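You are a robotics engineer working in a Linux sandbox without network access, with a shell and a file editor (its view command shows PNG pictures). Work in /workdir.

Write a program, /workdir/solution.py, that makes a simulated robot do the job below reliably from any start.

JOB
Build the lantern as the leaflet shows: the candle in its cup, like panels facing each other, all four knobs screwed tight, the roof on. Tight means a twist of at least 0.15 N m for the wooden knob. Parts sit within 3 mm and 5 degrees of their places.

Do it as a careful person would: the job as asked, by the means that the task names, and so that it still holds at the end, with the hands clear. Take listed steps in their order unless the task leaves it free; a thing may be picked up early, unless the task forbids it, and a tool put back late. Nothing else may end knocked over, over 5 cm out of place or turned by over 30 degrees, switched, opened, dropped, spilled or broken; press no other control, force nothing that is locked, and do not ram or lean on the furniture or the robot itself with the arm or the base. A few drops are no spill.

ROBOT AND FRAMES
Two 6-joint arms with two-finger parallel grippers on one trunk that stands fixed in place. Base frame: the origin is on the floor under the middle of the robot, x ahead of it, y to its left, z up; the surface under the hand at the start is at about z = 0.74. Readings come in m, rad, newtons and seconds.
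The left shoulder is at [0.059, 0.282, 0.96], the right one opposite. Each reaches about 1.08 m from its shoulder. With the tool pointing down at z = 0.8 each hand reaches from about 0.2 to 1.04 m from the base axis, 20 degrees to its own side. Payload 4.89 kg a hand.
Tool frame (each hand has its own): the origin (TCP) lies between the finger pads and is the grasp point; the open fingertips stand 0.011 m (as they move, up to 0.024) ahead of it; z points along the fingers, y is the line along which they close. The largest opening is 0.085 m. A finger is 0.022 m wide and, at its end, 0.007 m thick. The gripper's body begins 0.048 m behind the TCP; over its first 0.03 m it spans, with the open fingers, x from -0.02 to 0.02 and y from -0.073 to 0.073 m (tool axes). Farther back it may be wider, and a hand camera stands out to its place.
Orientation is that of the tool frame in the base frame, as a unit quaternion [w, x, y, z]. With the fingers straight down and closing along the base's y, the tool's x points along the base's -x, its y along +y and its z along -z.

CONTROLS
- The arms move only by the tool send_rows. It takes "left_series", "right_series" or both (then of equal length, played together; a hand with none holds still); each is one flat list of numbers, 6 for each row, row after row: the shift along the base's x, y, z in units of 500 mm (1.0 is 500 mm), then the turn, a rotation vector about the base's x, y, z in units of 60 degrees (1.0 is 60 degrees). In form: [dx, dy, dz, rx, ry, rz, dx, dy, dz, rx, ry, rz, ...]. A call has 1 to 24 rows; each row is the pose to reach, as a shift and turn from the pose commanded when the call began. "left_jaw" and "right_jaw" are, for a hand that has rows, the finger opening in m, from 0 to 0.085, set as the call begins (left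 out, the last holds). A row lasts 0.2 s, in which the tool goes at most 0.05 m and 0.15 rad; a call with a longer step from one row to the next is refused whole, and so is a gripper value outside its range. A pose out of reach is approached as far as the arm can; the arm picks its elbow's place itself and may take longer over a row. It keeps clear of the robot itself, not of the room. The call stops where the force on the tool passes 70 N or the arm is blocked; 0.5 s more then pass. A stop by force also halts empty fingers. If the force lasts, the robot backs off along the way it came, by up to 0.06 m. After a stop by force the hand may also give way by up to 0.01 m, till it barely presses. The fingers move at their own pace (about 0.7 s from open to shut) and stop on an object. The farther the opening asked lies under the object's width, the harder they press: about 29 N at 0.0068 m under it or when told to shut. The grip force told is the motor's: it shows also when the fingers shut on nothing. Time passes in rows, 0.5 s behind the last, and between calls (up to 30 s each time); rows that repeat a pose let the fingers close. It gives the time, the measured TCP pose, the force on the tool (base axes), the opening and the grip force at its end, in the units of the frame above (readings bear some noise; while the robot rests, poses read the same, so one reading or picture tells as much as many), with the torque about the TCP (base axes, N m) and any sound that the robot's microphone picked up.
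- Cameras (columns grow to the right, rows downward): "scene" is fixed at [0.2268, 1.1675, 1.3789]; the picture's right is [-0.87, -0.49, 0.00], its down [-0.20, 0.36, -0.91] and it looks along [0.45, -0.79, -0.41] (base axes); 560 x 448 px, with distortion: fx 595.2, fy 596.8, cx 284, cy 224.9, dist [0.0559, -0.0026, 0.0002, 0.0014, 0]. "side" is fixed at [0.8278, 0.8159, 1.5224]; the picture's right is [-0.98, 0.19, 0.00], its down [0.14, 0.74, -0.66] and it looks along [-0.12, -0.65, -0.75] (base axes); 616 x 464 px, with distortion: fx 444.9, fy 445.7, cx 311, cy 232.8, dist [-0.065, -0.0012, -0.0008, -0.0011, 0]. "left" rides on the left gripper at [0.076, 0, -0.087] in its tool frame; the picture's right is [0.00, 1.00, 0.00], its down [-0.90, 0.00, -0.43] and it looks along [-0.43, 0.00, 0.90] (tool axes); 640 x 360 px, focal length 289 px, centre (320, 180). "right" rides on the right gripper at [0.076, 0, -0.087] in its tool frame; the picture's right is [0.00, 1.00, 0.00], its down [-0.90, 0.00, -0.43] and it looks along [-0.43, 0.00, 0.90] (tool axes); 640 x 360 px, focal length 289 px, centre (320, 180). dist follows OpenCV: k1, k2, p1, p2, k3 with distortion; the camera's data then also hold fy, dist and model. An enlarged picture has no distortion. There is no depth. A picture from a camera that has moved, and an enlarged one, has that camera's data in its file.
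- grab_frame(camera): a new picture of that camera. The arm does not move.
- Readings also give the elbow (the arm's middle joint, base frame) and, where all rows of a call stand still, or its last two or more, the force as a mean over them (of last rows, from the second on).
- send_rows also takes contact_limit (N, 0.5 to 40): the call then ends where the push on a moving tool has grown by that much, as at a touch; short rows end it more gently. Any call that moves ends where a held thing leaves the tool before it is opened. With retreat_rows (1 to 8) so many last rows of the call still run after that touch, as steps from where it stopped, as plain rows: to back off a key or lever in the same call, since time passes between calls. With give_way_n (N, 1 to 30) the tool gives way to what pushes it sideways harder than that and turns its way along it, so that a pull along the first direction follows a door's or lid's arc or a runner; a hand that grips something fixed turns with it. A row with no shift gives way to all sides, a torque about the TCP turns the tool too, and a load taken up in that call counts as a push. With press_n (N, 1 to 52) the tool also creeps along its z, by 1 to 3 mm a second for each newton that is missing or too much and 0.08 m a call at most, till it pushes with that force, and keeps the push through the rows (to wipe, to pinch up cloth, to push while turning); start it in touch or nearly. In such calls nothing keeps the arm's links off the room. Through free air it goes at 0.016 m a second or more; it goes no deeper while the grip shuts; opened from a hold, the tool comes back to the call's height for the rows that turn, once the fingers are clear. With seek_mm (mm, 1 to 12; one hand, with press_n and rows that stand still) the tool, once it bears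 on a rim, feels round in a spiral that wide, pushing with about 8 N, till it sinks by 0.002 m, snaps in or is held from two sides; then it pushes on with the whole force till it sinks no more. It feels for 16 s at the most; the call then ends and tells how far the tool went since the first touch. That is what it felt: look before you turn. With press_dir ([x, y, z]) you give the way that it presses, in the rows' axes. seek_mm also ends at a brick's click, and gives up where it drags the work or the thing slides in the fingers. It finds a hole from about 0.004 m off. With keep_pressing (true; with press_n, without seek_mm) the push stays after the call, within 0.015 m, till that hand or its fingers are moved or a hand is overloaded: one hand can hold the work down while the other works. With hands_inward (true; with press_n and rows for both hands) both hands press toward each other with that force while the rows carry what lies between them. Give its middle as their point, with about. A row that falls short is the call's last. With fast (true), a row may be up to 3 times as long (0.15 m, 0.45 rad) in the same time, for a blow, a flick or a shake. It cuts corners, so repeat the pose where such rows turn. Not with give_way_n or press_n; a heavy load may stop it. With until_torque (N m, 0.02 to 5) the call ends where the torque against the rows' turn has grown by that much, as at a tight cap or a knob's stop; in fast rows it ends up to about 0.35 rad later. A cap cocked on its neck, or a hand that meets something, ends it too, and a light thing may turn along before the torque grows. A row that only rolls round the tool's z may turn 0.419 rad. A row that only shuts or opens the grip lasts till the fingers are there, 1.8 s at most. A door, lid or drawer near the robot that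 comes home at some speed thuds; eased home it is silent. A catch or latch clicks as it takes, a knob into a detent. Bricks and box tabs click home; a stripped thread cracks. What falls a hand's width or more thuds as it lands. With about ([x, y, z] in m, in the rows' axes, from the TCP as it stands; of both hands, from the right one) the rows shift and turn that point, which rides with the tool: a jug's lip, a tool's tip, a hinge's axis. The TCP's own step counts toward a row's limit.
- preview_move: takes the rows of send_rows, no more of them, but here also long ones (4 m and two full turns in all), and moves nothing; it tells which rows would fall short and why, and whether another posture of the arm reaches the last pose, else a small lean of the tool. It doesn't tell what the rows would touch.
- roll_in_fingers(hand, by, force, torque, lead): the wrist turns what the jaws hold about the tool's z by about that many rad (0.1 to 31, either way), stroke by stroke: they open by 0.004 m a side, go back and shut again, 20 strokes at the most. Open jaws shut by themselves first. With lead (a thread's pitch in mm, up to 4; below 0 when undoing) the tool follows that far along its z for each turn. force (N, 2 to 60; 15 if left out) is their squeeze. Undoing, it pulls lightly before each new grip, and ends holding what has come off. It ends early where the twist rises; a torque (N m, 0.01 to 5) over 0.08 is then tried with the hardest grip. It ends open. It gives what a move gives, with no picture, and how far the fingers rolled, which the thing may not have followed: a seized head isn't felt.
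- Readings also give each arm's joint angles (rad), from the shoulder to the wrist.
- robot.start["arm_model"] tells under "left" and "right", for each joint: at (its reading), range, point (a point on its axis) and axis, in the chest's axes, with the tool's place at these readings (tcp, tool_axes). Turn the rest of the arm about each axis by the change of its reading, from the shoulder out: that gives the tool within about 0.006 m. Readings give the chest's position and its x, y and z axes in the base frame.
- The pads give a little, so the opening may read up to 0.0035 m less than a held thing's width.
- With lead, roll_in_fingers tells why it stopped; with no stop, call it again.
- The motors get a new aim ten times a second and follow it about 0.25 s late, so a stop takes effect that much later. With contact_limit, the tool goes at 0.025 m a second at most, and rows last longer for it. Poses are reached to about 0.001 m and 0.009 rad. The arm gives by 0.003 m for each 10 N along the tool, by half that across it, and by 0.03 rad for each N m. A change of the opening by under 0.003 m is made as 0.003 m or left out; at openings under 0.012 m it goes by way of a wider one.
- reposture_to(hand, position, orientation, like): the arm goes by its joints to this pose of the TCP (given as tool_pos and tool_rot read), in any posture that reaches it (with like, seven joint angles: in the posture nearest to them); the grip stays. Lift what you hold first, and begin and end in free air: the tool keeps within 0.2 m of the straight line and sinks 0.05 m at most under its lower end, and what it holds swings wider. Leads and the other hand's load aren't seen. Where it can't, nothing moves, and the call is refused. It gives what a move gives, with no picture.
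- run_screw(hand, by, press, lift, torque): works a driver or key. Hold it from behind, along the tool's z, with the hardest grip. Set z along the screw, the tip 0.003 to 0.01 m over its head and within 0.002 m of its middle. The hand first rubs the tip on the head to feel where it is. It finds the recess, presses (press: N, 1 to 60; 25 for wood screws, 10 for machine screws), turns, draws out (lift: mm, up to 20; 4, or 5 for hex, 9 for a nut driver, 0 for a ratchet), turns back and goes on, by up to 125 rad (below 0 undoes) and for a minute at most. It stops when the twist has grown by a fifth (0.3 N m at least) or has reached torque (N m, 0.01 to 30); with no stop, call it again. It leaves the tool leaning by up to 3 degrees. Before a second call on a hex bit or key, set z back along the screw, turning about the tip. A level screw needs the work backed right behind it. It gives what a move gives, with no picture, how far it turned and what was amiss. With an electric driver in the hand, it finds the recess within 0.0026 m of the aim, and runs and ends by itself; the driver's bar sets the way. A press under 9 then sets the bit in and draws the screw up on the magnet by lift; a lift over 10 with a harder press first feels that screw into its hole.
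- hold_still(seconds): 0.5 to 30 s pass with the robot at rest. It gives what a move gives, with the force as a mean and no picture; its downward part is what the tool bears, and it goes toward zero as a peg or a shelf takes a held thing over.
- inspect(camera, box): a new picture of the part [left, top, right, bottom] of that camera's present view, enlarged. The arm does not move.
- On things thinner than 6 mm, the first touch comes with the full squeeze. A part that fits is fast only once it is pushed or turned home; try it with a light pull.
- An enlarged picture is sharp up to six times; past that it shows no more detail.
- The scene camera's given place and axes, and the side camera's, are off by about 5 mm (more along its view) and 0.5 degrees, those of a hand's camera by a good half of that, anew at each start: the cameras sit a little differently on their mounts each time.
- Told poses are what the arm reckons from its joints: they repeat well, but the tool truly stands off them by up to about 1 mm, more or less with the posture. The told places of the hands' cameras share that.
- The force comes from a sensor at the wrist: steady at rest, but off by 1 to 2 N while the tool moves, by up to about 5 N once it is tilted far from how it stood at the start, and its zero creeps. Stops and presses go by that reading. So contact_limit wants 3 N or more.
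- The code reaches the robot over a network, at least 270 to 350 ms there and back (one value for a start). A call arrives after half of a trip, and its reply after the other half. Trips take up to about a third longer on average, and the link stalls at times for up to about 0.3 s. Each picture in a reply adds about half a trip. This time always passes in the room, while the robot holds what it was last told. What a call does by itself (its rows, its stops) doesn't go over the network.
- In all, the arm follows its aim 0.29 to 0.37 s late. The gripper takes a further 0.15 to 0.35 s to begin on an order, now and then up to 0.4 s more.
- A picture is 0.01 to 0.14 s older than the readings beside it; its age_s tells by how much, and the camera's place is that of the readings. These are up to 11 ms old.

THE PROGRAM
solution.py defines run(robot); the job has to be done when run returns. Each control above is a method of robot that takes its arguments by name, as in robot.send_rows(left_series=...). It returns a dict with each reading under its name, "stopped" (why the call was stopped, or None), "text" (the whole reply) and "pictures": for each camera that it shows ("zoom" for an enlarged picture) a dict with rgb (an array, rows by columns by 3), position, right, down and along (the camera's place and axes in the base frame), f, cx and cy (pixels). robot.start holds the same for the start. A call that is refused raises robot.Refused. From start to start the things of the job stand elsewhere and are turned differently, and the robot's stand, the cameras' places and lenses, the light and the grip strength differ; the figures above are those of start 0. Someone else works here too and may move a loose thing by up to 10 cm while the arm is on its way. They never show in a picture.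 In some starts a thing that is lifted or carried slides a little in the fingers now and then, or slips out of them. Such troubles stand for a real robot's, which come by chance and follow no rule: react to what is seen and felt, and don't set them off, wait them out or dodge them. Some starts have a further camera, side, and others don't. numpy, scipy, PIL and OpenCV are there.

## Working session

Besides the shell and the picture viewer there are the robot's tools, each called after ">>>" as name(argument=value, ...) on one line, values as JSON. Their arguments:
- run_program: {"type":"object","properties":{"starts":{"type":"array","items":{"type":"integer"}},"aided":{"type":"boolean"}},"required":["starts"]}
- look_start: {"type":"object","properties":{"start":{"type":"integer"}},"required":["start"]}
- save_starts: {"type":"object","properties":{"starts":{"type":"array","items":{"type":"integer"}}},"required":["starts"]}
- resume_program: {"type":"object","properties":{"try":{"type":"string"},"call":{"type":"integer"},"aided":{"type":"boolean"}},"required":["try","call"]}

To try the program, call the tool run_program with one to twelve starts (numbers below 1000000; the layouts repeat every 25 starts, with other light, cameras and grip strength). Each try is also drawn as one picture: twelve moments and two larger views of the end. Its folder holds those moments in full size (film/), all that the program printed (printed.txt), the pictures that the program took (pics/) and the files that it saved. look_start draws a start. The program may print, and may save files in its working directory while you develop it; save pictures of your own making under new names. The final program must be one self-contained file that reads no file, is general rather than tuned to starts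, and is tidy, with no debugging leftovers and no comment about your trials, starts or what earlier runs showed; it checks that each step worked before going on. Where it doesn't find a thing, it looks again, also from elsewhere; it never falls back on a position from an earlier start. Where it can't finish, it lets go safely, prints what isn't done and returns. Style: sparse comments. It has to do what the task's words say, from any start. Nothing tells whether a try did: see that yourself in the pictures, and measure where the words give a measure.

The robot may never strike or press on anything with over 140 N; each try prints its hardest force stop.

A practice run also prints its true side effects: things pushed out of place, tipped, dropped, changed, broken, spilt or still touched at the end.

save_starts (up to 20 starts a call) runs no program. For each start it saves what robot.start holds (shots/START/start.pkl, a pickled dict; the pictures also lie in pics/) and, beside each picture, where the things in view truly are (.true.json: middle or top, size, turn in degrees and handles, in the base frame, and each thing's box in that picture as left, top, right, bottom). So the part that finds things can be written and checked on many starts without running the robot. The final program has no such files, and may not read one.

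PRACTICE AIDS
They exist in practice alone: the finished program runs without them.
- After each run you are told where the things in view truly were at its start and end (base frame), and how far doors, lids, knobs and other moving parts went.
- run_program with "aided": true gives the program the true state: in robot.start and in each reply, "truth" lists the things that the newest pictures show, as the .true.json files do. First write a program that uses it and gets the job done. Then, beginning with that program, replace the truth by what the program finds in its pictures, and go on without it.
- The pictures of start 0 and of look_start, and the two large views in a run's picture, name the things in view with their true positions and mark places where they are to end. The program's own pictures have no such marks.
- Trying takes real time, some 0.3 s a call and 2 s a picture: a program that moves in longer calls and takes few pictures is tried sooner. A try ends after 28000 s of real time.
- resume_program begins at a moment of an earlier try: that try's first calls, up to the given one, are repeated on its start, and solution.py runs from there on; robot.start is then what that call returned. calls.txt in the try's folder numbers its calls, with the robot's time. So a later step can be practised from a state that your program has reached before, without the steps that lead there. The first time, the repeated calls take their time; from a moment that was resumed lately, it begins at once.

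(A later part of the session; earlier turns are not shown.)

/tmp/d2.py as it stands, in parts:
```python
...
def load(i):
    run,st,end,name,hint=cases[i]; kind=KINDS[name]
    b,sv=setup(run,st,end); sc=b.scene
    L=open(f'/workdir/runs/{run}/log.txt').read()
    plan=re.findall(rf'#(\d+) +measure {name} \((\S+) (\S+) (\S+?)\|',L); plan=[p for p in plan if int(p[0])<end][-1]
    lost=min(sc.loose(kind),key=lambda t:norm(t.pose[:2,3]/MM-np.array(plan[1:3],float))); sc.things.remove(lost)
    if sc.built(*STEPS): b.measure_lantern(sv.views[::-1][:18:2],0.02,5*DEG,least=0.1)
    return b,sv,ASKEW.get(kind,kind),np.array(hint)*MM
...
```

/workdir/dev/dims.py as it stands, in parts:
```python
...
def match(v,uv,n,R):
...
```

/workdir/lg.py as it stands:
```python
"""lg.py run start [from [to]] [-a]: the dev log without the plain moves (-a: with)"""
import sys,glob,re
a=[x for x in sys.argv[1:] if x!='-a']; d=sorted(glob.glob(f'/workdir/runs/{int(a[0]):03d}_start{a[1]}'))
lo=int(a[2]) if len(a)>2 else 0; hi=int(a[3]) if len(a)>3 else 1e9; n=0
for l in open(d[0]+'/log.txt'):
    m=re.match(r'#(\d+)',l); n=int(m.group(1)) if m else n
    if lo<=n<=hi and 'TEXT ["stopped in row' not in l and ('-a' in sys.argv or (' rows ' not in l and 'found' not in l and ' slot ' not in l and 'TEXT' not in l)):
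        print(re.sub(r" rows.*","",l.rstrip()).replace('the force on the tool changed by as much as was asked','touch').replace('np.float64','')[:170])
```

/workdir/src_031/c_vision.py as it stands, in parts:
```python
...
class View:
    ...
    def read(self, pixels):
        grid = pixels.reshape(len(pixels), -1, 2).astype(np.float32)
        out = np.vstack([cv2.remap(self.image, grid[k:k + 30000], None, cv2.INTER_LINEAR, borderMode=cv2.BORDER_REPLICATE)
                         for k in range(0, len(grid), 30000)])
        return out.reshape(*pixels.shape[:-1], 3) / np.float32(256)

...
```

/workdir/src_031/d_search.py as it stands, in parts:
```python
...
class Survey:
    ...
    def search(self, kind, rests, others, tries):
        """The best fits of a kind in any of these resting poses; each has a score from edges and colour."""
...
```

>>> run_program(starts=[86,88,89,90,91,92,93,94,95])

```text
start 86: the program ran to its end; ended at 1768 s after 663 calls; force stops 0; side effects: ln post0 on the floor; picture: runs/037_start86/film.png
truly, at the start (base frame, m): lantern base middle [0.927, 0.02, 0.815], turned -76.0 degrees; candle cup middle [0.665, -0.333, 0.749], turned 140.0 degrees; flameless candle middle [0.769, -0.13, 0.778], turned -143.0 degrees; corner post middle [0.793, 0.352, 0.795], turned -74.0 degrees; corner post middle [0.923, 0.37, 0.795], turned -66.0 degrees; corner post middle [0.869, 0.346, 0.795], turned -115.0 degrees; corner post middle [0.825, 0.401, 0.795], turned -69.0 degrees; arched panel middle [0.762, 0.215, 0.799], turned -90.0 degrees; crossed panel middle [0.804, 0.215, 0.799], turned -90.0 degrees; arched panel middle [0.846, 0.215, 0.799], turned -90.0 degrees; crossed panel middle [0.888, 0.215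, 0.799], turned -90.0 degrees; top frame middle [0.977, -0.3, 0.746], turned -6.0 degrees; lantern roof middle [0.971, -0.491, 0.771], turned 120.0 degrees; wooden knob middle [1.001, -0.164, 0.753], turned 79.0 degrees; wooden knob middle [0.879, -0.16, 0.753], turned -42.0 degrees; wooden knob middle [0.672, -0.114, 0.753], turned 173.0 degrees
truly, at the end (base frame, m): lantern base middle [0.712, 0.019, 0.815], turned -43.0 degrees; candle cup middle [0.712, 0.019, 0.771], turned 143.0 degrees; flameless candle middle [0.712, 0.02, 0.804], turned -126.0 degrees; corner post middle [0.27, 0.441, 0.012], turned -157.0 degrees; corner post middle [0.789, 0.022, 0.817], turned -132.0 degrees; corner post middle [0.636, 0.016, 0.817], turned -132.0 degrees; corner post middle [0.716, -0.057, 0.817], turned -132.0 degrees; arched panel middle [0.762, 0.215, 0.799], turned -90.0 degrees; crossed panel middle [0.804, 0.215, 0.799], turned -90.0 degrees; arched panel middle [0.846, 0.215, 0.799], turned -90.0 degrees; crossed panel middle [0.888, 0.215, 0.799], turned -90.0 degrees; top frame middle [0.977, -0.3, 0.746], turned -6.0 degrees; lantern roof middle [0.971, -0.491, 0.771], turned 120.0 degrees; wooden knob middle [1.001, -0.164, 0.753], turned 79.0 degrees; wooden knob middle [0.879, -0.16, 0.753], turned -42.0 degrees; wooden knob middle [0.672, -0.114, 0.753], turned 173.0 degrees
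Setback: the post slipped out of the fingers
Not found yet: post
Not found yet: post
Setback: no way is clear to move the post
Setback: no way is clear to move the post
Not found yet: post
Setback: no way is clear to move the post
Setback: no way is clear to move the post
Not found yet: post
Setback: the post is not where it was
Not found yet: post
Not found yet: post
Not found yet: post
Giving up: the post cannot be found
Not done - post: not built in (1); arched panel: not built in (2); crossed panel: not built in (2); top frame: not built in (1); knob: not built in (4); roof: not built in (1)

start 88: the program ran to its end; ended at 2092 s after 619 calls; force stops 0; side effects: none; picture: runs/037_start88/film.png
truly, at the start (base frame, m): lantern base middle [0.688, 0.037, 0.815], turned 168.0 degrees; candle cup middle [0.688, -0.236, 0.749], turned 74.0 degrees; flameless candle middle [0.743, -0.145, 0.778], turned -115.0 degrees; corner post middle [0.701, 0.312, 0.795], turned -112.0 degrees; corner post middle [0.775, 0.315, 0.795], turned -55.0 degrees; corner post middle [0.89, 0.355, 0.795], turned -115.0 degrees; corner post middle [0.996, 0.333, 0.795], turned -83.0 degrees; arched panel middle [0.762, 0.215, 0.799], turned -90.0 degrees; crossed panel middle [0.804, 0.215, 0.799], turned -90.0 degrees; arched panel middle [0.846, 0.215, 0.799], turned -90.0 degrees; crossed panel middle [0.888, 0.215, 0.799], turned -90.0 degrees; top frame middle [0.894, 0.022, 0.746], turned 21.0 degrees; lantern roof middle [0.661, -0.38, 0.771], turned 7.0 degrees; wooden knob middle [0.961, -0.369, 0.753], turned -29.0 degrees; wooden knob middle [0.912, -0.21, 0.753], turned -69.0 degrees; wooden knob middle [0.756, -0.361, 0.753], turned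 13.0 degrees
truly, at the end (base frame, m): lantern base middle [0.688, 0.038, 0.815], turned 168.0 degrees; candle cup middle [0.688, 0.039, 0.771], turned 63.0 degrees; flameless candle middle [0.688, 0.04, 0.804], turned -81.0 degrees; corner post middle [0.751, 0.08, 0.817], turned -102.0 degrees; corner post middle [0.646, 0.102, 0.817], turned -12.0 degrees; corner post middle [0.73, -0.026, 0.817], turned -102.0 degrees; corner post middle [0.624, -0.003, 0.817], turned -102.0 degrees; arched panel middle [0.699, 0.092, 0.819], turned 168.0 degrees; crossed panel middle [0.636, 0.05, 0.819], turned 78.0 degrees; arched panel middle [0.677, -0.014, 0.819], turned 168.0 degrees; crossed panel middle [0.741, 0.028, 0.819], turned -101.0 degrees; top frame middle [0.688, 0.039, 0.878], turned -12.0 degrees; lantern roof middle [0.687, 0.039, 0.908], turned -12.0 degrees; wooden knob middle [0.729, -0.026, 0.897], turned 89.0 degrees; wooden knob middle [0.624, -0.004, 0.897], turned 47.0 degrees; wooden knob middle [0.646, 0.102, 0.897], turned 138.0 degrees
Setback: the post slipped out of the fingers
Setback: the arched panel slipped out of the fingers
Setback: the roof slipped out of the fingers
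The lantern is built.

start 89: the program ran to its end; ended at 1360 s after 530 calls; force stops 0; side effects: ln post1 on the floor; picture: runs/037_start89/film.png
truly, at the start (base frame, m): lantern base middle [0.835, -0.017, 0.815], turned 89.0 degrees; candle cup middle [0.987, -0.021, 0.749], turned -25.0 degrees; flameless candle middle [0.671, -0.176, 0.778], turned -165.0 degrees; corner post middle [0.782, 0.271, 0.795], turned -76.0 degrees; corner post middle [0.935, 0.412, 0.795], turned -118.0 degrees; corner post middle [1.034, 0.316, 0.795], turned -84.0 degrees; corner post middle [0.837, 0.341, 0.795], turned -63.0 degrees; arched panel middle [0.812, 0.165, 0.799], turned -90.0 degrees; crossed panel middle [0.854, 0.165, 0.799], turned -90.0 degrees; arched panel middle [0.896, 0.165, 0.799], turned -90.0 degrees; crossed panel middle [0.938, 0.165, 0.799], turned -90.0 degrees; top frame middle [0.846, -0.216, 0.746], turned -80.0 degrees; lantern roof middle [1.104, -0.421, 0.771], turned -2.0 degrees; wooden knob middle [0.947, -0.479, 0.753], turned -29.0 degrees; wooden knob middle [0.743, -0.396, 0.753], turned -37.0 degrees; wooden knob middle [0.825, -0.449, 0.753], turned 83.0 degrees
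truly, at the end (base frame, m): lantern base middle [0.724, 0.005, 0.815], turned 70.0 degrees; candle cup middle [0.723, 0.005, 0.771], turned -60.0 degrees; flameless candle middle [0.722, 0.005, 0.804], turned -140.0 degrees; corner post middle [0.792, 0.037, 0.817], turned -110.0 degrees; corner post middle [0.859, 1.246, 0.012], turned -17.0 degrees; corner post middle [0.756, -0.064, 0.817], turned -109.0 degrees; corner post middle [0.691, 0.075, 0.817], turned -109.0 degrees; arched panel middle [0.812, 0.165, 0.799], turned -90.0 degrees; crossed panel middle [0.854, 0.165, 0.799], turned -90.0 degrees; arched panel middle [0.896, 0.165, 0.799], turned -90.0 degrees; crossed panel middle [0.938, 0.165, 0.799], turned -90.0 degrees; top frame middle [0.846, -0.216, 0.746], turned -80.0 degrees; lantern roof middle [1.104, -0.421, 0.771], turned -2.0 degrees; wooden knob middle [0.947, -0.479, 0.753], turned -29.0 degrees; wooden knob middle [0.743, -0.396, 0.753], turned -37.0 degrees; wooden knob middle [0.825, -0.449, 0.753], turned 83.0 degrees
Setback: the post slipped out of the fingers
Setback: the post is not where it was
Not found yet: post
Not found yet: post
Not found yet: post
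Setback: no post is found
Not found yet: post
Not found yet: post
Not found yet: post
Giving up: the post cannot be found
Not done - post: not built in (1); arched panel: not built in (2); crossed panel: not built in (2); top frame: not built in (1); knob: not built in (4); roof: not built in (1)

start 90: the program ran to its end; ended at 671 s after 266 calls; force stops 0; side effects: ln candle on the floor; picture: runs/037_start90/film.png
truly, at the start (base frame, m): lantern base middle [0.925, 0.001, 0.815], turned 175.0 degrees; candle cup middle [0.716, 0.102, 0.749], turned -79.0 degrees; flameless candle middle [0.72, -0.086, 0.778], turned -178.0 degrees; corner post middle [0.684, 0.272, 0.795], turned -125.0 degrees; corner post middle [0.911, 0.471, 0.795], turned -56.0 degrees; corner post middle [0.929, 0.335, 0.795], turned -67.0 degrees; corner post middle [0.856, 0.362, 0.795], turned -110.0 degrees; arched panel middle [0.762, 0.215, 0.799], turned -90.0 degrees; crossed panel middle [0.804, 0.215, 0.799], turned -90.0 degrees; arched panel middle [0.846, 0.215, 0.799], turned -90.0 degrees; crossed panel middle [0.888, 0.215, 0.799], turned -90.0 degrees; top frame middle [0.86, -0.189, 0.746], turned -99.0 degrees; lantern roof middle [0.831, -0.493, 0.771], turned 50.0 degrees; wooden knob middle [0.895, -0.337, 0.753], turned -90.0 degrees; wooden knob middle [0.831, -0.324, 0.753], turned 113.0 degrees; wooden knob middle [0.777, -0.357, 0.753], turned 158.0 degrees
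truly, at the end (base frame, m): lantern base middle [0.712, 0.051, 0.815], turned -170.0 degrees; candle cup middle [0.712, 0.05, 0.771], turned -97.0 degrees; flameless candle middle [0.964, 0.359, 0.021], turned -169.0 degrees; corner post middle [0.684, 0.272, 0.795], turned -125.0 degrees; corner post middle [0.911, 0.471, 0.795], turned -56.0 degrees; corner post middle [0.929, 0.335, 0.795], turned -67.0 degrees; corner post middle [0.856, 0.362, 0.795], turned -110.0 degrees; arched panel middle [0.762, 0.215, 0.799], turned -90.0 degrees; crossed panel middle [0.804, 0.215, 0.799], turned -90.0 degrees; arched panel middle [0.846, 0.215, 0.799], turned -90.0 degrees; crossed panel middle [0.888, 0.215, 0.799], turned -90.0 degrees; top frame middle [0.861, -0.189, 0.746], turned -99.0 degrees; lantern roof middle [0.831, -0.493, 0.771], turned 50.0 degrees; wooden knob middle [0.895, -0.337, 0.753], turned -90.0 degrees; wooden knob middle [0.831, -0.324, 0.753], turned 113.0 degrees; wooden knob middle [0.777, -0.357, 0.753], turned 158.0 degrees
Setback: the candle slipped out of the fingers
Setback: no way is clear to move the candle
Not found yet: candle
Not found yet: candle
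Not found yet: candle
Giving up: the candle cannot be found
Not done - candle: not built in (1); post: not built in (4); arched panel: not built in (2); crossed panel: not built in (2); top frame: not built in (1); knob: not built in (4); roof: not built in (1)

start 91: the program ran to its end; ended at 2601 s after 821 calls; force stops 0; side effects: none; picture: runs/037_start91/film.png
truly, at the start (base frame, m): lantern base middle [0.896, 0.128, 0.815], turned -149.0 degrees; candle cup middle [0.692, 0.177, 0.749], turned -15.0 degrees; flameless candle middle [0.727, -0.041, 0.778], turned -164.0 degrees; corner post middle [0.689, 0.372, 0.795], turned -113.0 degrees; corner post middle [0.719, 0.54, 0.795], turned -76.0 degrees; corner post middle [0.977, 0.309, 0.795], turned -93.0 degrees; corner post middle [0.986, 0.436, 0.795], turned -121.0 degrees; arched panel middle [0.762, 0.315, 0.799], turned -90.0 degrees; crossed panel middle [0.804, 0.315, 0.799], turned -90.0 degrees; arched panel middle [0.846, 0.315, 0.799], turned -90.0 degrees; crossed panel middle [0.888, 0.315, 0.799], turned -90.0 degrees; top frame middle [0.682, -0.327, 0.746], turned 82.0 degrees; lantern roof middle [0.877, -0.423, 0.771], turned -81.0 degrees; wooden knob middle [0.91, -0.115, 0.753], turned 149.0 degrees; wooden knob middle [0.733, 0.024, 0.753], turned -160.0 degrees; wooden knob middle [0.743, -0.203, 0.753], turned 130.0 degrees
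truly, at the end (base frame, m): lantern base middle [0.726, 0.022, 0.815], turned -138.0 degrees; candle cup middle [0.726, 0.021, 0.771], turned -48.0 degrees; flameless candle middle [0.727, 0.02, 0.804], turned -138.0 degrees; corner post middle [0.722, -0.055, 0.817], turned -138.0 degrees; corner post middle [0.65, 0.025, 0.817], turned -138.0 degrees; corner post middle [0.73, 0.098, 0.817], turned -136.0 degrees; corner post middle [0.803, 0.018, 0.817], turned -138.0 degrees; arched panel middle [0.687, -0.015, 0.819], turned -48.0 degrees; crossed panel middle [0.69, 0.061, 0.819], turned 42.0 degrees; arched panel middle [0.767, 0.058, 0.819], turned -48.0 degrees; crossed panel middle [0.763, -0.019, 0.819], turned -138.0 degrees; top frame middle [0.726, 0.021, 0.878], turned 132.0 degrees; lantern roof middle [0.727, 0.021, 0.908], turned -47.0 degrees; wooden knob middle [0.802, 0.018, 0.897], turned -80.0 degrees; wooden knob middle [0.65, 0.025, 0.897], turned -123.0 degrees; wooden knob middle [0.73, 0.098, 0.897], turned -122.0 degrees
Setback: the post slipped out of the fingers
Setback: the post slipped out of the fingers
Setback: the post slipped out of the fingers
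Setback: the crossed panel slipped out of the fingers
Setback: the top frame slipped out of the fingers
Setback: the knob is not where it was
The lantern is built.

start 92: the program ran to its end; ended at 1965 s after 577 calls; force stops 0; side effects: none; picture: runs/037_start92/film.png
truly, at the start (base frame, m): lantern base middle [0.858, 0.046, 0.815], turned 111.0 degrees; candle cup middle [0.759, -0.127, 0.749], turned -85.0 degrees; flameless candle middle [0.763, -0.347, 0.778], turned 105.0 degrees; corner post middle [0.688, 0.272, 0.795], turned -73.0 degrees; corner post middle [0.722, 0.369, 0.795], turned -57.0 degrees; corner post middle [0.895, 0.364, 0.795], turned -80.0 degrees; corner post middle [0.955, 0.317, 0.795], turned -67.0 degrees; arched panel middle [0.762, 0.215, 0.799], turned -90.0 degrees; crossed panel middle [0.804, 0.215, 0.799], turned -90.0 degrees; arched panel middle [0.846, 0.215, 0.799], turned -90.0 degrees; crossed panel middle [0.888, 0.215, 0.799], turned -90.0 degrees; top frame middle [0.924, -0.234, 0.746], turned -79.0 degrees; lantern roof middle [1.006, -0.391, 0.771], turned 179.0 degrees; wooden knob middle [0.645, 0.123, 0.753], turned -180.0 degrees; wooden knob middle [0.653, -0.22, 0.753], turned -24.0 degrees; wooden knob middle [0.712, -0.198, 0.753], turned -44.0 degrees
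truly, at the end (base frame, m): lantern base middle [0.71, 0.013, 0.815], turned 112.0 degrees; candle cup middle [0.711, 0.012, 0.771], turned -93.0 degrees; flameless candle middle [0.712, 0.013, 0.804], turned 127.0 degrees; corner post middle [0.74, 0.083, 0.817], turned -68.0 degrees; corner post middle [0.68, -0.058, 0.817], turned -158.0 degrees; corner post middle [0.639, 0.042, 0.817], turned -68.0 degrees; corner post middle [0.781, -0.018, 0.817], turned -159.0 degrees; arched panel middle [0.69, 0.063, 0.819], turned 22.0 degrees; crossed panel middle [0.66, -0.007, 0.819], turned 112.0 degrees; arched panel middle [0.731, -0.037, 0.819], turned -158.0 degrees; crossed panel middle [0.76, 0.034, 0.819], turned -68.0 degrees; top frame middle [0.711, 0.013, 0.878], turned -68.0 degrees; lantern roof middle [0.711, 0.013, 0.908], turned -158.0 degrees; wooden knob middle [0.64, 0.042, 0.897], turned -53.0 degrees; wooden knob middle [0.78, -0.017, 0.897], turned 83.0 degrees; wooden knob middle [0.68, -0.058, 0.897], turned 33.0 degrees
Setback: the arched panel slipped out of the fingers
Setback: the crossed panel slipped out of the fingers
Setback: the roof slipped out of the fingers
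The lantern is built.

start 93: the program ran to its end; ended at 3023 s after 1166 calls; force stops 0; side effects: ln knob1 on the floor; ln knob3 on the floor; picture: runs/037_start93/film.png
truly, at the start (base frame, m): lantern base middle [0.951, 0.083, 0.815], turned 110.0 degrees; candle cup middle [0.737, -0.163, 0.749], turned -174.0 degrees; flameless candle middle [0.771, -0.275, 0.778], turned 102.0 degrees; corner post middle [0.741, 0.343, 0.795], turned -111.0 degrees; corner post middle [0.747, 0.47, 0.795], turned -81.0 degrees; corner post middle [0.996, 0.358, 0.795], turned -117.0 degrees; corner post middle [0.821, 0.478, 0.795], turned -90.0 degrees; arched panel middle [0.812, 0.265, 0.799], turned -90.0 degrees; crossed panel middle [0.854, 0.265, 0.799], turned -90.0 degrees; arched panel middle [0.896, 0.265, 0.799], turned -90.0 degrees; crossed panel middle [0.938, 0.265, 0.799], turned -90.0 degrees; top frame middle [0.92, -0.158, 0.746], turned -86.0 degrees; lantern roof middle [0.962, -0.348, 0.771], turned -170.0 degrees; wooden knob middle [0.783, 0.108, 0.753], turned 167.0 degrees; wooden knob middle [0.729, -0.053, 0.753], turned -133.0 degrees; wooden knob middle [0.82, -0.477, 0.753], turned -82.0 degrees
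truly, at the end (base frame, m): lantern base middle [0.732, -0.002, 0.815], turned 156.0 degrees; candle cup middle [0.733, -0.002, 0.771], turned 160.0 degrees; flameless candle middle [0.733, -0.001, 0.804], turned 104.0 degrees; corner post middle [0.66, -0.029, 0.817], turned -114.0 degrees; corner post middle [0.705, 0.069, 0.817], turned -116.0 degrees; corner post middle [0.759, -0.074, 0.817], turned -115.0 degrees; corner post middle [0.803, 0.025, 0.817], turned -115.0 degrees; arched panel middle [0.709, -0.051, 0.819], turned 156.0 degrees; crossed panel middle [0.781, -0.024, 0.819], turned -114.0 degrees; arched panel middle [0.754, 0.046, 0.819], turned 156.0 degrees; crossed panel middle [0.683, 0.02, 0.819], turned 66.0 degrees; top frame middle [0.732, -0.002, 0.878], turned -114.0 degrees; lantern roof middle [0.962, -0.348, 0.771], turned -170.0 degrees; wooden knob middle [0.759, -0.073, 0.897], turned -102.0 degrees; wooden knob middle [0.614, -0.218, 0.012], turned -91.0 degrees; wooden knob middle [0.661, -0.029, 0.897], turned 35.0 degrees
Setback: the knob slipped out of the fingers
Setback: the cup is not where it was
Setback: the crossed panel slipped out of the fingers
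Setback: the crossed panel slipped out of the fingers
Setback: the top frame slipped out of the fingers
Setback: the knob slipped out of the fingers
Not found yet: knob
Not found yet: knob
Not found yet: knob
Setback: the knob slipped out of the fingers
Not found yet: knob
Not found yet: knob
Not found yet: knob
Setback: the knob slipped out of the fingers
Not found yet: knob
Not found yet: knob
Not found yet: knob
Setback: no knob is found
Not found yet: knob
Not found yet: knob
Not found yet: knob
Giving up: the knob cannot be found
Not done - knob: not built in (2); roof: not built in (1)

start 94: the program ran to its end; ended at 2528 s after 858 calls; force stops 0; side effects: none; picture: runs/037_start94/film.png
truly, at the start (base frame, m): lantern base middle [0.742, 0.049, 0.815], turned -112.0 degrees; candle cup middle [0.866, -0.322, 0.749], turned -26.0 degrees; flameless candle middle [0.666, -0.264, 0.778], turned 153.0 degrees; corner post middle [0.731, 0.336, 0.795], turned -83.0 degrees; corner post middle [0.776, 0.362, 0.795], turned -61.0 degrees; corner post middle [0.856, 0.31, 0.795], turned -72.0 degrees; corner post middle [0.882, 0.427, 0.795], turned -66.0 degrees; arched panel middle [0.762, 0.215, 0.799], turned -90.0 degrees; crossed panel middle [0.804, 0.215, 0.799], turned -90.0 degrees; arched panel middle [0.846, 0.215, 0.799], turned -90.0 degrees; crossed panel middle [0.888, 0.215, 0.799], turned -90.0 degrees; top frame middle [0.806, -0.165, 0.746], turned 174.0 degrees; lantern roof middle [1.079, -0.357, 0.771], turned -145.0 degrees; wooden knob middle [0.738, -0.349, 0.753], turned -111.0 degrees; wooden knob middle [0.647, -0.401, 0.753], turned 81.0 degrees; wooden knob middle [0.987, -0.257, 0.753], turned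 -37.0 degrees
truly, at the end (base frame, m): lantern base middle [0.685, 0.044, 0.815], turned -121.0 degrees; candle cup middle [0.686, 0.045, 0.771], turned 22.0 degrees; flameless candle middle [0.686, 0.044, 0.804], turned -174.0 degrees; corner post middle [0.703, -0.03, 0.817], turned -121.0 degrees; corner post middle [0.61, 0.026, 0.817], turned -121.0 degrees; corner post middle [0.759, 0.062, 0.817], turned -121.0 degrees; corner post middle [0.666, 0.119, 0.817], turned -121.0 degrees; arched panel middle [0.657, -0.002, 0.819], turned -31.0 degrees; crossed panel middle [0.639, 0.071, 0.819], turned 59.0 degrees; arched panel middle [0.713, 0.09, 0.819], turned -31.0 degrees; crossed panel middle [0.731, 0.015, 0.819], turned -121.0 degrees; top frame middle [0.685, 0.044, 0.878], turned 149.0 degrees; lantern roof middle [1.079, -0.357, 0.771], turned -145.0 degrees; wooden knob middle [0.759, 0.063, 0.897], turned -19.0 degrees; wooden knob middle [0.626, -0.002, 0.78], turned -43.0 degrees; wooden knob middle [0.611, 0.026, 0.897], turned 71.0 degrees
Setback: the cup slipped out of the fingers
Setback: the post slipped out of the fingers
Setback: the knob slipped out of the fingers
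Setback: no way is clear to move the knob
Not found yet: knob
Not found yet: knob
Not found yet: knob
Setback: the knob is not where it was
Not found yet: knob
Not found yet: knob
Not found yet: knob
Setback: no knob is found
Not found yet: knob
Not found yet: knob
Not found yet: knob
Giving up: the knob cannot be found
Not done - knob: not built in (1); roof: not built in (1)

start 95: the program ran to its end; ended at 3285 s after 1727 calls; force stops 0; side effects: none; picture: runs/037_start95/film.png
truly, at the start (base frame, m): lantern base middle [0.719, 0.071, 0.815], turned 179.0 degrees; candle cup middle [0.965, -0.139, 0.749], turned 134.0 degrees; flameless candle middle [1.042, -0.354, 0.778], turned -49.0 degrees; corner post middle [0.688, 0.318, 0.795], turned -70.0 degrees; corner post middle [0.733, 0.452, 0.795], turned -73.0 degrees; corner post middle [0.822, 0.424, 0.795], turned -123.0 degrees; corner post middle [0.871, 0.465, 0.795], turned -85.0 degrees; arched panel middle [0.762, 0.265, 0.799], turned -90.0 degrees; crossed panel middle [0.804, 0.265, 0.799], turned -90.0 degrees; arched panel middle [0.846, 0.265, 0.799], turned -90.0 degrees; crossed panel middle [0.888, 0.265, 0.799], turned -90.0 degrees; top frame middle [0.921, 0.099, 0.746], turned -60.0 degrees; lantern roof middle [0.857, -0.128, 0.771], turned 19.0 degrees; wooden knob middle [0.891, -0.353, 0.753], turned 94.0 degrees; wooden knob middle [0.894, -0.489, 0.753], turned 91.0 degrees; wooden knob middle [0.686, -0.314, 0.753], turned 142.0 degrees
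truly, at the end (base frame, m): lantern base middle [0.694, 0.046, 0.815], turned 180.0 degrees; candle cup middle [0.694, 0.046, 0.771], turned -21.0 degrees; flameless candle middle [0.988, -0.322, 0.778], turned -51.0 degrees; corner post middle [0.688, 0.318, 0.795], turned -70.0 degrees; corner post middle [0.733, 0.452, 0.795], turned -73.0 degrees; corner post middle [0.822, 0.424, 0.795], turned -123.0 degrees; corner post middle [0.871, 0.465, 0.795], turned -85.0 degrees; arched panel middle [0.762, 0.265, 0.799], turned -90.0 degrees; crossed panel middle [0.804, 0.265, 0.799], turned -90.0 degrees; arched panel middle [0.846, 0.265, 0.799], turned -90.0 degrees; crossed panel middle [0.888, 0.265, 0.799], turned -90.0 degrees; top frame middle [0.921, 0.099, 0.746], turned -60.0 degrees; lantern roof middle [0.857, -0.128, 0.771], turned 19.0 degrees; wooden knob middle [0.891, -0.353, 0.753], turned 94.0 degrees; wooden knob middle [0.894, -0.489, 0.753], turned 91.0 degrees; wooden knob middle [0.686, -0.314, 0.753], turned 142.0 degrees
Setback: the cup slipped out of the fingers
Setback: the candle does not go in
Setback: the candle does not go in
Setback: the candle does not go in
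Setback: the candle does not go in
Setback: the candle is not where it was
Setback: the candle does not go in
Not done - candle: not built in (1); post: not built in (4); arched panel: not built in (2); crossed panel: not built in (2); top frame: not built in (1); knob: not built in (4); roof: not built in (1)
```

```bash
cd /workdir; cat > dev/slips.py <<'EOF'
import glob,re,collections
rows=[]; carries=0; nruns=0
for d in sorted(glob.glob('/workdir/runs/0[123]*_start*')):
    run=d.split('/')[-1]
    if run[:3] not in ('016','017','024','027','029','030','031','034','037'): continue
    try: L=open(d+'/log.txt').read().splitlines()
    except: continue
    nruns+=1; w=None; c=0
    for i,l in enumerate(L):
        if '  width' in l: w=i; carries+=1; c+=1
        if 'SETBACK' in l and 'slipped out' in l:
            if any('INJECT' in x for x in L[w:i]): continue
            n=int(l.split()[0][1:]); n0=int(L[w].split()[0][1:])
            take=[x for x in L[:w] if re.match(r'#\d+ [LR] \(',x)][-1]
            t=re.search(r'\((\S+) (\S+) (\S+)\|',take).groups()
            last=[x for x in L[w:i] if re.match(r'#\d+ [LR] \(',x)]
            p=re.search(r'\((\S+) (\S+) (\S+)\|',last[-1]).groups() if last else t
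            txt=[x for x in L[w:i] if 'TEXT' in x]
            row=re.search(r'row (\d+)',txt[-1])[1] if txt and 'row' in txt[-1] else '?'
            print(run,l.split('the ')[1].split(' slipped')[0].ljust(14),'pick',c,'calls after grip',n-n0,'row',row,'last z above pick %.0f'%(float(p[2])-float(t[2])),'thud' if any('thud' in x for x in txt) else '')
print(nruns,carries)
EOF
python3 dev/slips.py
```

```text
017_start31 post           pick 6 calls after grip 3 row 8 last z above pick 173 thud
017_start31 arched panel   pick 10 calls after grip 1 row 4 last z above pick 0 
024_start32 knob           pick 20 calls after grip 2 row 8 last z above pick 25 
024_start37 top frame      pick 16 calls after grip 2 row 5 last z above pick 25 
024_start47 arched panel   pick 10 calls after grip 1 row ? last z above pick 0 
024_start49 base           pick 4 calls after grip 3 row 7 last z above pick 12 
024_start49 post           pick 10 calls after grip 3 row 5 last z above pick 170 thud
024_start50 top frame      pick 14 calls after grip 1 row 4 last z above pick 0 
024_start51 knob           pick 19 calls after grip 2 row 22 last z above pick 25 thud
027_start53 crossed panel  pick 12 calls after grip 2 row 10 last z above pick 25 
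027_start53 crossed panel  pick 13 calls after grip 2 row 10 last z above pick 26 
027_start54 post           pick 6 calls after grip 4 row 10 last z above pick 182 thud
027_start59 knob           pick 17 calls after grip 2 row 12 last z above pick 24 thud
027_start59 roof           pick 20 calls after grip 2 row 22 last z above pick 25 thud
027_start63 post           pick 7 calls after grip 3 row 8 last z above pick 171 thud
029_start68 crossed panel  pick 14 calls after grip 5 row 10 last z above pick 167 
029_start71 roof           pick 19 calls after grip 2 row 5 last z above pick 25 
029_start73 post           pick 6 calls after grip 2 row 4 last z above pick 25 
030_start85 post           pick 6 calls after grip 2 row 20 last z above pick 24 
030_start85 post           pick 8 calls after grip 2 row 10 last z above pick 25 thud
031_start94 post           pick 9 calls after grip 3 row 22 last z above pick 173 thud
034_start87 cup            pick 6 calls after grip 2 row 1 last z above pick 25 
034_start87 cup            pick 7 calls after grip 1 row 4 last z above pick 0 
034_start87 knob           pick 25 calls after grip 2 row 19 last z above pick 25 thud
037_start91 post           pick 13 calls after grip 18 row 9 last z above pick 172 thud
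037_start91 crossed panel  pick 18 calls after grip 4 row 4 last z above pick 166 thud
037_start93 knob           pick 1 calls after grip 2 row 20 last z above pick 24 thud
037_start93 crossed panel  pick 14 calls after grip 2 row 10 last z above pick 25 
037_start93 crossed panel  pick 15 calls after grip 2 row 6 last z above pick 25 
037_start93 knob           pick 25 calls after grip 2 row 22 last z above pick 25 thud
037_start94 knob           pick 15 calls after grip 3 row 15 last z above pick 176 thud
77 1319
```

```bash
cd /workdir; for s in 89 90 93 94 95; do echo "--- $s"; python3 lg.py 037 $s | grep -E "INJECT|SETBACK|found .*(toppled|perched|on_lantern) 0.[3-9]|found .*perched 0.2[6-9]|thud" | grep -v cwd | head -22 | cut -c1-150; done
```

```text
--- 89
#167 INJECT post (938.4 406.6 913.5|62.5 t10.3)
#169 SETBACK the post slipped out of the fingers
#278 SETBACK the post is not where it was
--- 90
#112 INJECT candle (720.1 -44.1 912.3|2.5 t10.1)
#114 SETBACK the candle slipped out of the fingers
#151 SETBACK no way is clear to move the candle
--- 93
#50 SETBACK the knob slipped out of the fingers
#138 SETBACK the cup is not where it was
#372 SETBACK the crossed panel slipped out of the fingers
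#416 SETBACK the crossed panel slipped out of the fingers
#530 INJECT top frame (845.5 -70.8 918.7|47.3 t0.4)
#532 SETBACK the top frame slipped out of the fingers
#599 INJECT knob (685.8 -214.1 910.9|-1.5 t9.8)
#601 SETBACK the knob slipped out of the fingers
#724 INJECT knob (668.2 -92.8 915.8|-25.2 t19.8)
#726 SETBACK the knob slipped out of the fingers
#890 SETBACK the knob slipped out of the fingers
--- 94
#61 INJECT cup (845.2 -306.9 910.0|1.3 t9.7)
#63 SETBACK the cup slipped out of the fingers
#167 INJECT post (694.9 311.7 914.4|-0.3 t0.3)
#169 SETBACK the post slipped out of the fingers
#383 SETBACK the knob slipped out of the fingers
#470 SETBACK no way is clear to move the knob
#587 SETBACK the knob is not where it was
--- 95
#62 INJECT cup (895.8 -37.3 914.7|-0.2 t0.3)
#64 SETBACK the cup slipped out of the fingers
#388 SETBACK the candle does not go in
#712 SETBACK the candle does not go in
#1033 SETBACK the candle does not go in
#1354 SETBACK the candle does not go in
#1406 SETBACK the candle is not where it was
#1715 SETBACK the candle does not go in
```

```bash
cd /workdir; echo 89; grep -E "^#(16[7-9]|20[0-9]|2[4-7][0-9]) " runs/037_start89/log.txt | grep -E "found post|plan|measure|TEXT|SETB" | cut -c1-170 | head -20; echo 90;  grep -E "found candle|plan cand|TEXT.*(thud|heard)" runs/037_start90/log.txt | cut -c1-150 | head; echo 93; grep -E "found knob.*(toppled|perched)|plan knob|TEXT.*(thud|heard)|SETB" runs/037_start93/log.txt | awk '$1!~/^#(1[0-9][0-9][0-9])/' | awk '!/ 0\.(1[0-9]?|2[0-5]?)$/' | cut -c1-150 | head -50; echo 94; grep -E "found knob.*(toppled|perched)|plan knob|measure knob|TEXT.*(thud|heard)|SETB" runs/037_start94/log.txt | cut -c1-150 | head -30
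```

```text
89
#168 TEXT ['heard: thud']
#169 SETBACK the post slipped out of the fingers
#206   found post (1033.6 316.2 740.0|5.4 t0.0) standing 0.5
#206   found post (1139.1 155.6 739.6|-3.1 t0.0) standing 0.14
#206   found post (1153.4 159.2 739.3|66.1 t0.0) standing 0.12
#206   found post (1206.6 -267.4 739.9|69.0 t0.0) standing 0.12
#206   found post (1139.1 155.6 739.6|-3.1 t0.0) on_lantern 0.14
#206   found post (1153.4 159.2 739.3|66.1 t0.0) on_lantern 0.12
#206   found post (1206.6 -267.4 739.9|69.0 t0.0) on_lantern 0.12
#206   found post (921.7 440.9 750.1|119.8 t90.0) toppled 0.45
#206 plan post left (924.1 445.9 768.3|-116.1 t30.0) -> (855.0 528.2 844.5|-90.0 t120.0) 3.19
#209   measure post (968.7 538.9 752.0|-68.8 t90.0) <-1.40 -0.74 2.00|-0.02 -0.00 0.32> q 0.76 n 358
#244 TEXT ["stopped in row 10 (left hand): the force on the tool changed by as much as was asked; the commanded pose now lies on the row's line, as far along as the tool 
#246 plan post left (855.6 495.0 849.4|-90.2 t45.0) -> (855.0 563.9 766.9|-90.0 t45.0) 2.95
#248   measure post (855.4 512.5 739.3|-90.0 t0.1) <-0.24 2.72 -1.20|0.01 -0.05 0.23> q 0.71 n 287
#258 TEXT ["stopped in row 9 (left hand): the force on the tool changed by as much as was asked; the commanded pose now lies on the row's line, as far along as the tool g
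#260 plan post left (855.0 456.1 766.9|-90.0 t45.0) -> (840.0 569.9 848.9|-90.0 t45.0) 2.97
#262   measure post (854.9 564.0 752.4|24.4 t90.0) <-0.15 -1.01 0.44|0.00 -0.00 0.12> q 0.71 n 364
#274 TEXT ["stopped in row 9 (left hand): the force on the tool changed by as much as was asked; the commanded pose now lies on the row's line, as far along as the tool g
#275 TEXT ['heard: thud, thud']
90
#42   found candle (720.2 -86.1 741.1|-0.0 t0.0) standing 0.49
#105 plan candle left (720.1 -86.1 792.3|150.0 t0.0) -> (710.9 50.1 817.5|159.5 t0.0) 0.0
#113 TEXT ['heard: thud']
#115 TEXT ['heard: thud, thud, thud']
#151   found candle (840.5 -324.0 739.9|-0.0 t0.0) standing 0.22
#151   found candle (840.7 -324.4 740.0|-0.0 t0.0) standing 0.2
#151   found candle (907.0 -337.8 740.5|-0.0 t0.0) standing 0.19
#151   found candle (937.3 -410.7 739.9|0.0 t0.0) standing 0.19
#151   found candle (778.6 -350.0 739.9|0.0 t0.0) standing 0.19
#151   found candle (1136.9 -133.6 760.0|-17.6 t90.0) toppled 0.26
93
#42 plan knob left (782.3 107.5 768.3|144.0 t0.0) -> (705.0 225.0 767.5|-180.0 t0.0) 0.0
#50 TEXT ['heard: thud', 'stopped in row 20 (left hand): the held thing left the tool; the commanded pose is now the measured one']
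#50 SETBACK the knob slipped out of the fingers
#87   found knob (732.4 163.7 753.3|-27.5 t90.0) toppled 0.52
#87 plan knob right (729.3 -52.3 769.2|-156.2 t0.0) -> (690.0 -225.0 767.5|180.0 t0.0) 0.0
#138 SETBACK the cup is not where it was
#178   found knob (732.4 163.8 752.5|-17.7 t90.0) toppled 0.55
#372 SETBACK the crossed panel slipped out of the fingers
#409   found knob (732.3 163.7 753.4|-21.1 t90.0) toppled 0.51
#416 SETBACK the crossed panel slipped out of the fingers
#455   found knob (732.3 163.5 753.2|-27.0 t90.0) toppled 0.5
#532 SETBACK the top frame slipped out of the fingers
#570   found knob (732.3 163.7 752.8|-11.3 t90.0) toppled 0.55
#591 plan knob right (690.5 -225.0 768.2|-134.3 t0.0) -> (661.5 -28.8 913.9|-158.9 t0.0) 0.0
#600 TEXT ['heard: thud, thud']
#601 SETBACK the knob slipped out of the fingers
#639   found knob (732.4 163.7 753.0|-15.3 t90.0) toppled 0.52
#677   found knob (732.4 163.6 753.5|-19.1 t90.0) toppled 0.53
#715   found knob (732.4 163.8 752.8|-1.9 t90.0) toppled 0.53
#725 TEXT ['heard: thud, thud']
#726 SETBACK the knob slipped out of the fingers
#764   found knob (732.2 163.6 753.6|-12.7 t90.0) toppled 0.5
#802   found knob (732.3 163.8 753.5|-37.9 t90.0) toppled 0.52
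#840   found knob (732.2 163.8 752.7|-8.3 t90.0) toppled 0.53
#840 plan knob left (706.1 172.4 768.3|161.8 t45.0) -> (776.0 461.0 767.6|-135.0 t45.0) 2.94
#857 plan knob left (765.0 450.0 767.5|-135.0 t0.0) -> (759.8 -72.4 912.4|156.2 t0.1) 0.01
#882 plan knob right (821.3 -476.9 768.7|165.1 t0.0) -> (660.4 -29.7 912.2|-158.7 t0.0) 0.01
#890 TEXT ['heard: thud', 'stopped in row 22 (right hand): the held thing left the tool; the commanded pose is now the measured one']
#890 SETBACK the knob slipped out of the fingers
#966   found knob (854.2 -486.7 753.2|80.9 t90.0) toppled 0.43
#966   found knob (864.8 -480.3 740.1|21.5 t0.0) toppled 0.33
#966   found knob (864.8 -480.4 740.1|22.5 t0.0) toppled 0.33
#966   found knob (854.2 -486.7 753.2|80.9 t90.0) perched 0.43
94
#62 TEXT ['heard: thud']
#63 SETBACK the cup slipped out of the fingers
#168 TEXT ['heard: thud']
#169 SETBACK the post slipped out of the fingers
#375 plan knob right (647.1 -401.9 768.2|-166.3 t0.0) -> (704.2 -31.4 912.5|-165.9 t0.3) 0.01
#378   measure knob (647.1 -402.2 741.8|13.0 t0.0) <0.05 -0.30 1.15|0.00 -0.01 -0.69> q 0.83 n 144
#383 TEXT ['heard: thud', 'stopped in row 15 (right hand): the held thing left the tool; the commanded pose is now the measured one']
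#383 SETBACK the knob slipped out of the fingers
#421   found knob (579.1 678.8 752.5|159.8 t90.0) toppled 0.18
#421   found knob (692.8 615.2 751.6|-71.8 t90.0) toppled 0.14
#421   found knob (700.0 606.8 739.9|11.0 t0.0) toppled 0.14
#421   found knob (574.5 701.6 752.5|121.9 t90.0) toppled 0.14
#421   found knob (649.6 720.0 752.5|165.0 t90.0) toppled 0.13
#421   found knob (618.9 699.2 739.8|41.0 t0.0) toppled 0.11
#421   found knob (591.8 699.8 740.1|40.6 t0.0) toppled 0.11
#421   found knob (649.8 706.8 752.4|-80.0 t90.0) toppled 0.11
#421   found knob (650.3 708.8 752.5|132.0 t90.0) toppled 0.1
#421   found knob (621.6 4.1 792.0|102.3 t48.2) perched 0.49
#421 plan knob right (719.2 -501.6 768.1|178.3 t0.0) -> (704.0 -30.2 912.0|-165.9 t0.0) 0.01
#424   measure knob (718.9 -501.8 742.0|-2.5 t0.0) <-0.38 -0.21 1.39|-0.00 -0.02 -0.79> q 0.90 n 144
#445 plan knob right (737.7 -349.3 768.2|-177.1 t0.0) -> (760.0 61.6 912.5|-166.1 t0.2) 0.01
#448   measure knob (737.1 -349.4 741.8|1.7 t0.0) <-0.58 -0.13 1.15|0.00 -0.00 -1.20> q 0.88 n 144
#470 SETBACK no way is clear to move the knob
#508   found knob (714.0 607.7 740.0|11.6 t0.0) toppled 0.12
#508   found knob (716.6 617.3 751.9|-101.8 t90.0) toppled 0.11
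#508   found knob (713.8 607.6 739.8|14.4 t0.0) toppled 0.11
#508   found knob (641.8 701.0 752.1|155.3 t90.0) toppled 0.1
#508   found knob (777.8 607.8 739.0|26.8 t0.0) toppled 0.1
#508   found knob (546.7 -120.5 853.3|-119.8 t42.1) perched 0.15
#508   found knob (620.8 -117.8 890.2|115.4 t44.2) perched 0.15
```

```bash
cd /workdir; python3 - <<'EOF'
import glob,pickle,numpy as np
for d in sorted(glob.glob('runs/0[23][49017]_start*')):
    fs=sorted(glob.glob(d+'/state*'))
    if not fs: continue
    st=pickle.load(open(fs[0],'rb'))
    r=[T for n,T,s in st['things'] if n=='rack'][0][:2,3]
    c=np.array(st['corners'])-r
    e=(c-[[-0.228,-0.815],[0.47,0.385]])*1000
    if np.abs(e[0]).max()>12 or abs(e[1,1])>12: print(d,e.round().tolist())
EOF
python3 lg.py 037 89 258 279 -a | grep -v TEXT | cut -c1-150
```

```text
runs/024_start30 [[-7.0, 4.0], [-16.0, 60.0]]
runs/024_start32 [[-6.0, 3.0], [60.0, 251.0]]
runs/024_start37 [[-5.0, 4.0], [10.0, 264.0]]
runs/024_start44 [[-7.0, 5.0], [-16.0, 55.0]]
runs/024_start49 [[-7.0, 2.0], [-19.0, 91.0]]
runs/024_start51 [[-6.0, 2.0], [9.0, 325.0]]
runs/027_start58 [[-6.0, 3.0], [60.0, 326.0]]
runs/027_start63 [[-7.0, 3.0], [-16.0, 101.0]]
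runs/027_start64 [[-6.0, 2.0], [-15.0, 82.0]]
runs/029_start67 [[-6.0, 4.0], [-18.0, 162.0]]
runs/029_start69 [[-6.0, 2.0], [-18.0, 91.0]]
runs/029_start71 [[-7.0, 4.0], [-16.0, 45.0]]
runs/029_start74 [[-6.0, 5.0], [60.0, 190.0]]
runs/030_start82 [[-6.0, 5.0], [-18.0, 259.0]]
runs/030_start84 [[-7.0, 3.0], [-13.0, 107.0]]
runs/031_start89 [[-8.0, 4.0], [-20.0, 135.0]]
runs/031_start93 [[-6.0, 3.0], [-18.0, 29.0]]
runs/037_start89 [[-8.0, 4.0], [-20.0, 129.0]]
#258 L (855.2 562.2 764.9|-89.1 t44.9) w24.0 F[-0.7, 1.7, 1.2] T[-0.23, -0.12, 0.06] STOP[stopped in row 9 (left hand): touch; the commanded pose now 
#258   lowered <0.13 -0.04 1.82|0.05 0.07 -0.08>
#259 L (854.9 562.3 763.9|-89.2 t44.8) w33.2 F[0.0, 2.0, 0.2] T[-0.17, -0.04, -0.01]
#260 L (855.2 562.5 814.4|-89.3 t44.7) w33.2 F[0.3, 2.0, -0.9] T[-0.26, 0.0, -0.02]
#260 ===== post cpu 116 rss 339
#260 plan post left (855.0 456.1 766.9|-90.0 t45.0) -> (840.0 569.9 848.9|-90.0 t45.0) 2.97
#261 L (854.4 456.0 814.3|-89.5 t45.0) w39.9 F[1.3, -0.7, -0.7] T[0.17, 0.16, 0.18]
#262   measure post (854.9 564.0 752.4|24.4 t90.0) <-0.15 -1.01 0.44|0.00 -0.00 0.12> q 0.71 n 364
#263 L (855.3 454.3 767.1|-90.0 t45.0) w39.9 F[0.8, -0.1, -0.5] T[0.07, 0.11, 0.11]
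#264 L (855.3 454.2 767.2|-90.1 t45.0) w24.0 F[0.8, 0.1, -0.6] T[0.07, 0.09, 0.1]
#264   width 0.024
#265 L (855.4 454.2 792.3|-90.2 t44.9) w24.0 F[1.6, 0.2, -1.7] T[0.13, 0.2, 0.2]
#266 L (857.5 476.8 907.8|-96.4 t23.0) w24.0 F[0.7, 0.2, -0.5] T[-0.03, 0.09, 0.07]
#267 L (849.6 550.3 966.7|-91.0 t30.4) w24.0 F[0.7, 1.5, 0.1] T[-0.16, 0.04, -0.02]
#268 L (839.3 569.4 879.2|-90.5 t45.3) w24.0 F[0.6, 1.8, -0.5] T[-0.18, 0.02, -0.04]
#269   grip post <-0.66 0.35 -0.63|-0.13 -0.12 -0.04> q 0.65 0.65 n 108
#270 L (840.8 569.6 872.0|-90.5 t45.3) w24.0 F[0.3, 2.0, 0.6] T[-0.1, -0.01, -0.03]
#271 L (840.8 569.6 871.8|-89.4 t45.0) w24.0 F[0.1, 1.6, -0.6] T[-0.18, -0.02, -0.03]
#272 L (840.8 569.6 871.9|-90.5 t44.8) w24.0 F[0.3, 2.4, -1.0] T[-0.29, -0.01, -0.05]
#273 L (840.5 569.6 855.3|-90.5 t44.8) w24.0 F[-0.1, 1.9, -0.1] T[-0.15, -0.03, 0.01]
#274 L (840.5 569.9 850.6|-90.5 t44.8) w24.0 F[0.2, 1.8, 0.9] T[-0.15, 0.01, -0.02] STOP[stopped in row 9 (left hand): touch; the commanded pose now l
#274   lowered <1.03 1.39 0.75|0.30 -0.35 -0.14>
#275 L (840.5 569.9 850.6|-90.5 t44.8) w33.2 F[0.3, 1.9, 0.6] T[-0.1, 0.01, -0.02]
#276 L (840.5 570.0 900.1|-90.5 t44.8) w33.2 F[0.3, 1.9, -0.4] T[-0.2, 0.02, -0.03]
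#276 ===== post cpu 118 rss 339
#276 plan post left (840.0 555.0 844.1|-90.0 t0.0) -> (652.2 -27.6 868.1|160.1 t0.1) 0.02
#277 L (840.0 554.4 900.9|-89.7 t0.3) w39.9 F[0.0, 0.3, 0.7] T[-0.04, -0.01, 0.01]
#278   measure post (845.8 561.2 740.0|-83.3 t0.0) <5.78 6.19 0.03|-0.00 -0.00 6.67> q 0.08 n 450
#278 SETBACK the post is not where it was
#279 L (839.9 554.6 900.4|-89.7 t0.1) w50.3 F[-0.5, 0.7, 0.2] T[-0.08, -0.08, 0.03]
```

```bash
cd /workdir; cat dev/restock.py; cat dev/stock.py | head -30
```

```text
"""restock.py RUN STATE_N END_CALL [kind x y z] : offline take_stock on a later survey"""
exec(open('/workdir/dev/common.py').read()); exec(open('/workdir/dev/debug.py').read()); _D['draw']=False
class Robot: start=pickle.load(open('/workdir/shots/0/start.pkl','rb'))
def setup(run,stn,end,lost=None):
    P=callpics(run); b=Builder(Robot())
    dbg_restore(b,pickle.load(open(f'/workdir/runs/{run}/state{stn:04d}.pkl','rb')))
    M={h.name:h.mount for h in b.hands}
    ns=[n for n in sorted(P) if n<=end and 'zoom' not in P[n]][-18:]
    V=[View(loadpic(P[n]),M[P[n].split('_')[-1][:-4]],0.085) for n in ns]
    if lost:
        t=[t for t in b.scene.things if t.kind.name.startswith(lost[0]) and t.seat is None][0]; t.pose=shift(*(float(x)*MM for x in lost[1:4]))
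    return b,Survey(V)
if __name__=='__main__':
    a=sys.argv; b,sv=setup(a[1],int(a[2]),int(a[3]),a[4:] or None); t0=time.process_time()
    def dbg(*a):
        if a[0]!='  slot': print(*map(_fmt,a),'%.0fs'%(time.process_time()-t0))
    print(b.take_stock(sv),'%.0fs'%(time.process_time()-t0),resource.getrusage(resource.RUSAGE_SELF).ru_maxrss//1024)
    ims=[draw(v,[(t.shape,t.pose) for t in b.scene.loose(*STEPS)]) for v in sv.views]
    sheet(ims,'/workdir/m1.png',4,0.6)
"""stock.py RUN.. : offline take_stock on the first survey"""
exec(open('/workdir/dev/common.py').read()); exec(open('/workdir/dev/debug.py').read()); _D['draw']=False
import re
def first_survey(run):
    P=callpics(run); M={h:MOUNT.copy() for h in HANDS}; ns=sorted(P); V=[]
    log=open(f'/workdir/runs/{run}/log.txt').read(); last=int(re.search(r'#(\d+)   found',log).group(1))
    for h in HANDS:
        z=[n for n in ns if n<=last and 'zoom' in P[n] and h in P[max(k for k in ns if k<n and 'zoom' not in P[k])]][:2]
        calibrate(M[h],[fit_pads([View(loadpic(P[n]),M[h],0.085) for n in z])])
    return [View(loadpic(P[n]),M[P[n].split('_')[-1][:-4]],0.085) for n in ns if n<=last and 'zoom' not in P[n]]
class Robot: start=pickle.load(open('/workdir/shots/0/start.pkl','rb'))
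if __name__=='__main__':
  for run in sys.argv[1:]:
    L=[]
    def dbg(*a): L.append(a)
    b=Builder(Robot()); sv=Survey(first_survey(run)); t0=time.time(); miss=b.take_stock(sv); out=''
    for k in (LEAFLET,BASE,FRAME,ROOF,CUP,POST,CANDLE,KNOB):
        f=[a for a in L if a[0]=='  found' and a[1]==k.name]
        ok=[a[-1] for a in f if any(a[2] is t.pose for t in b.scene.things)]
        no=[a[-1] for a in f if all(norm(a[2][:2,3]-t.pose[:2,3])>0.015 for t in b.scene.all(k))]
        out+=' %s %.2f/%.2f'%(k.name[:4],min(ok+[9]),max(no+[0]))
    print(run[3:],miss,out,'slots',['%.2f'%(a[3]*a[4]**.5) for a in L if a[0]=='  slot'][-4:],_fmt(b.scene.all(RACK)[0].pose),'%.0fs'%(time.time()-t0),flush=True)
```

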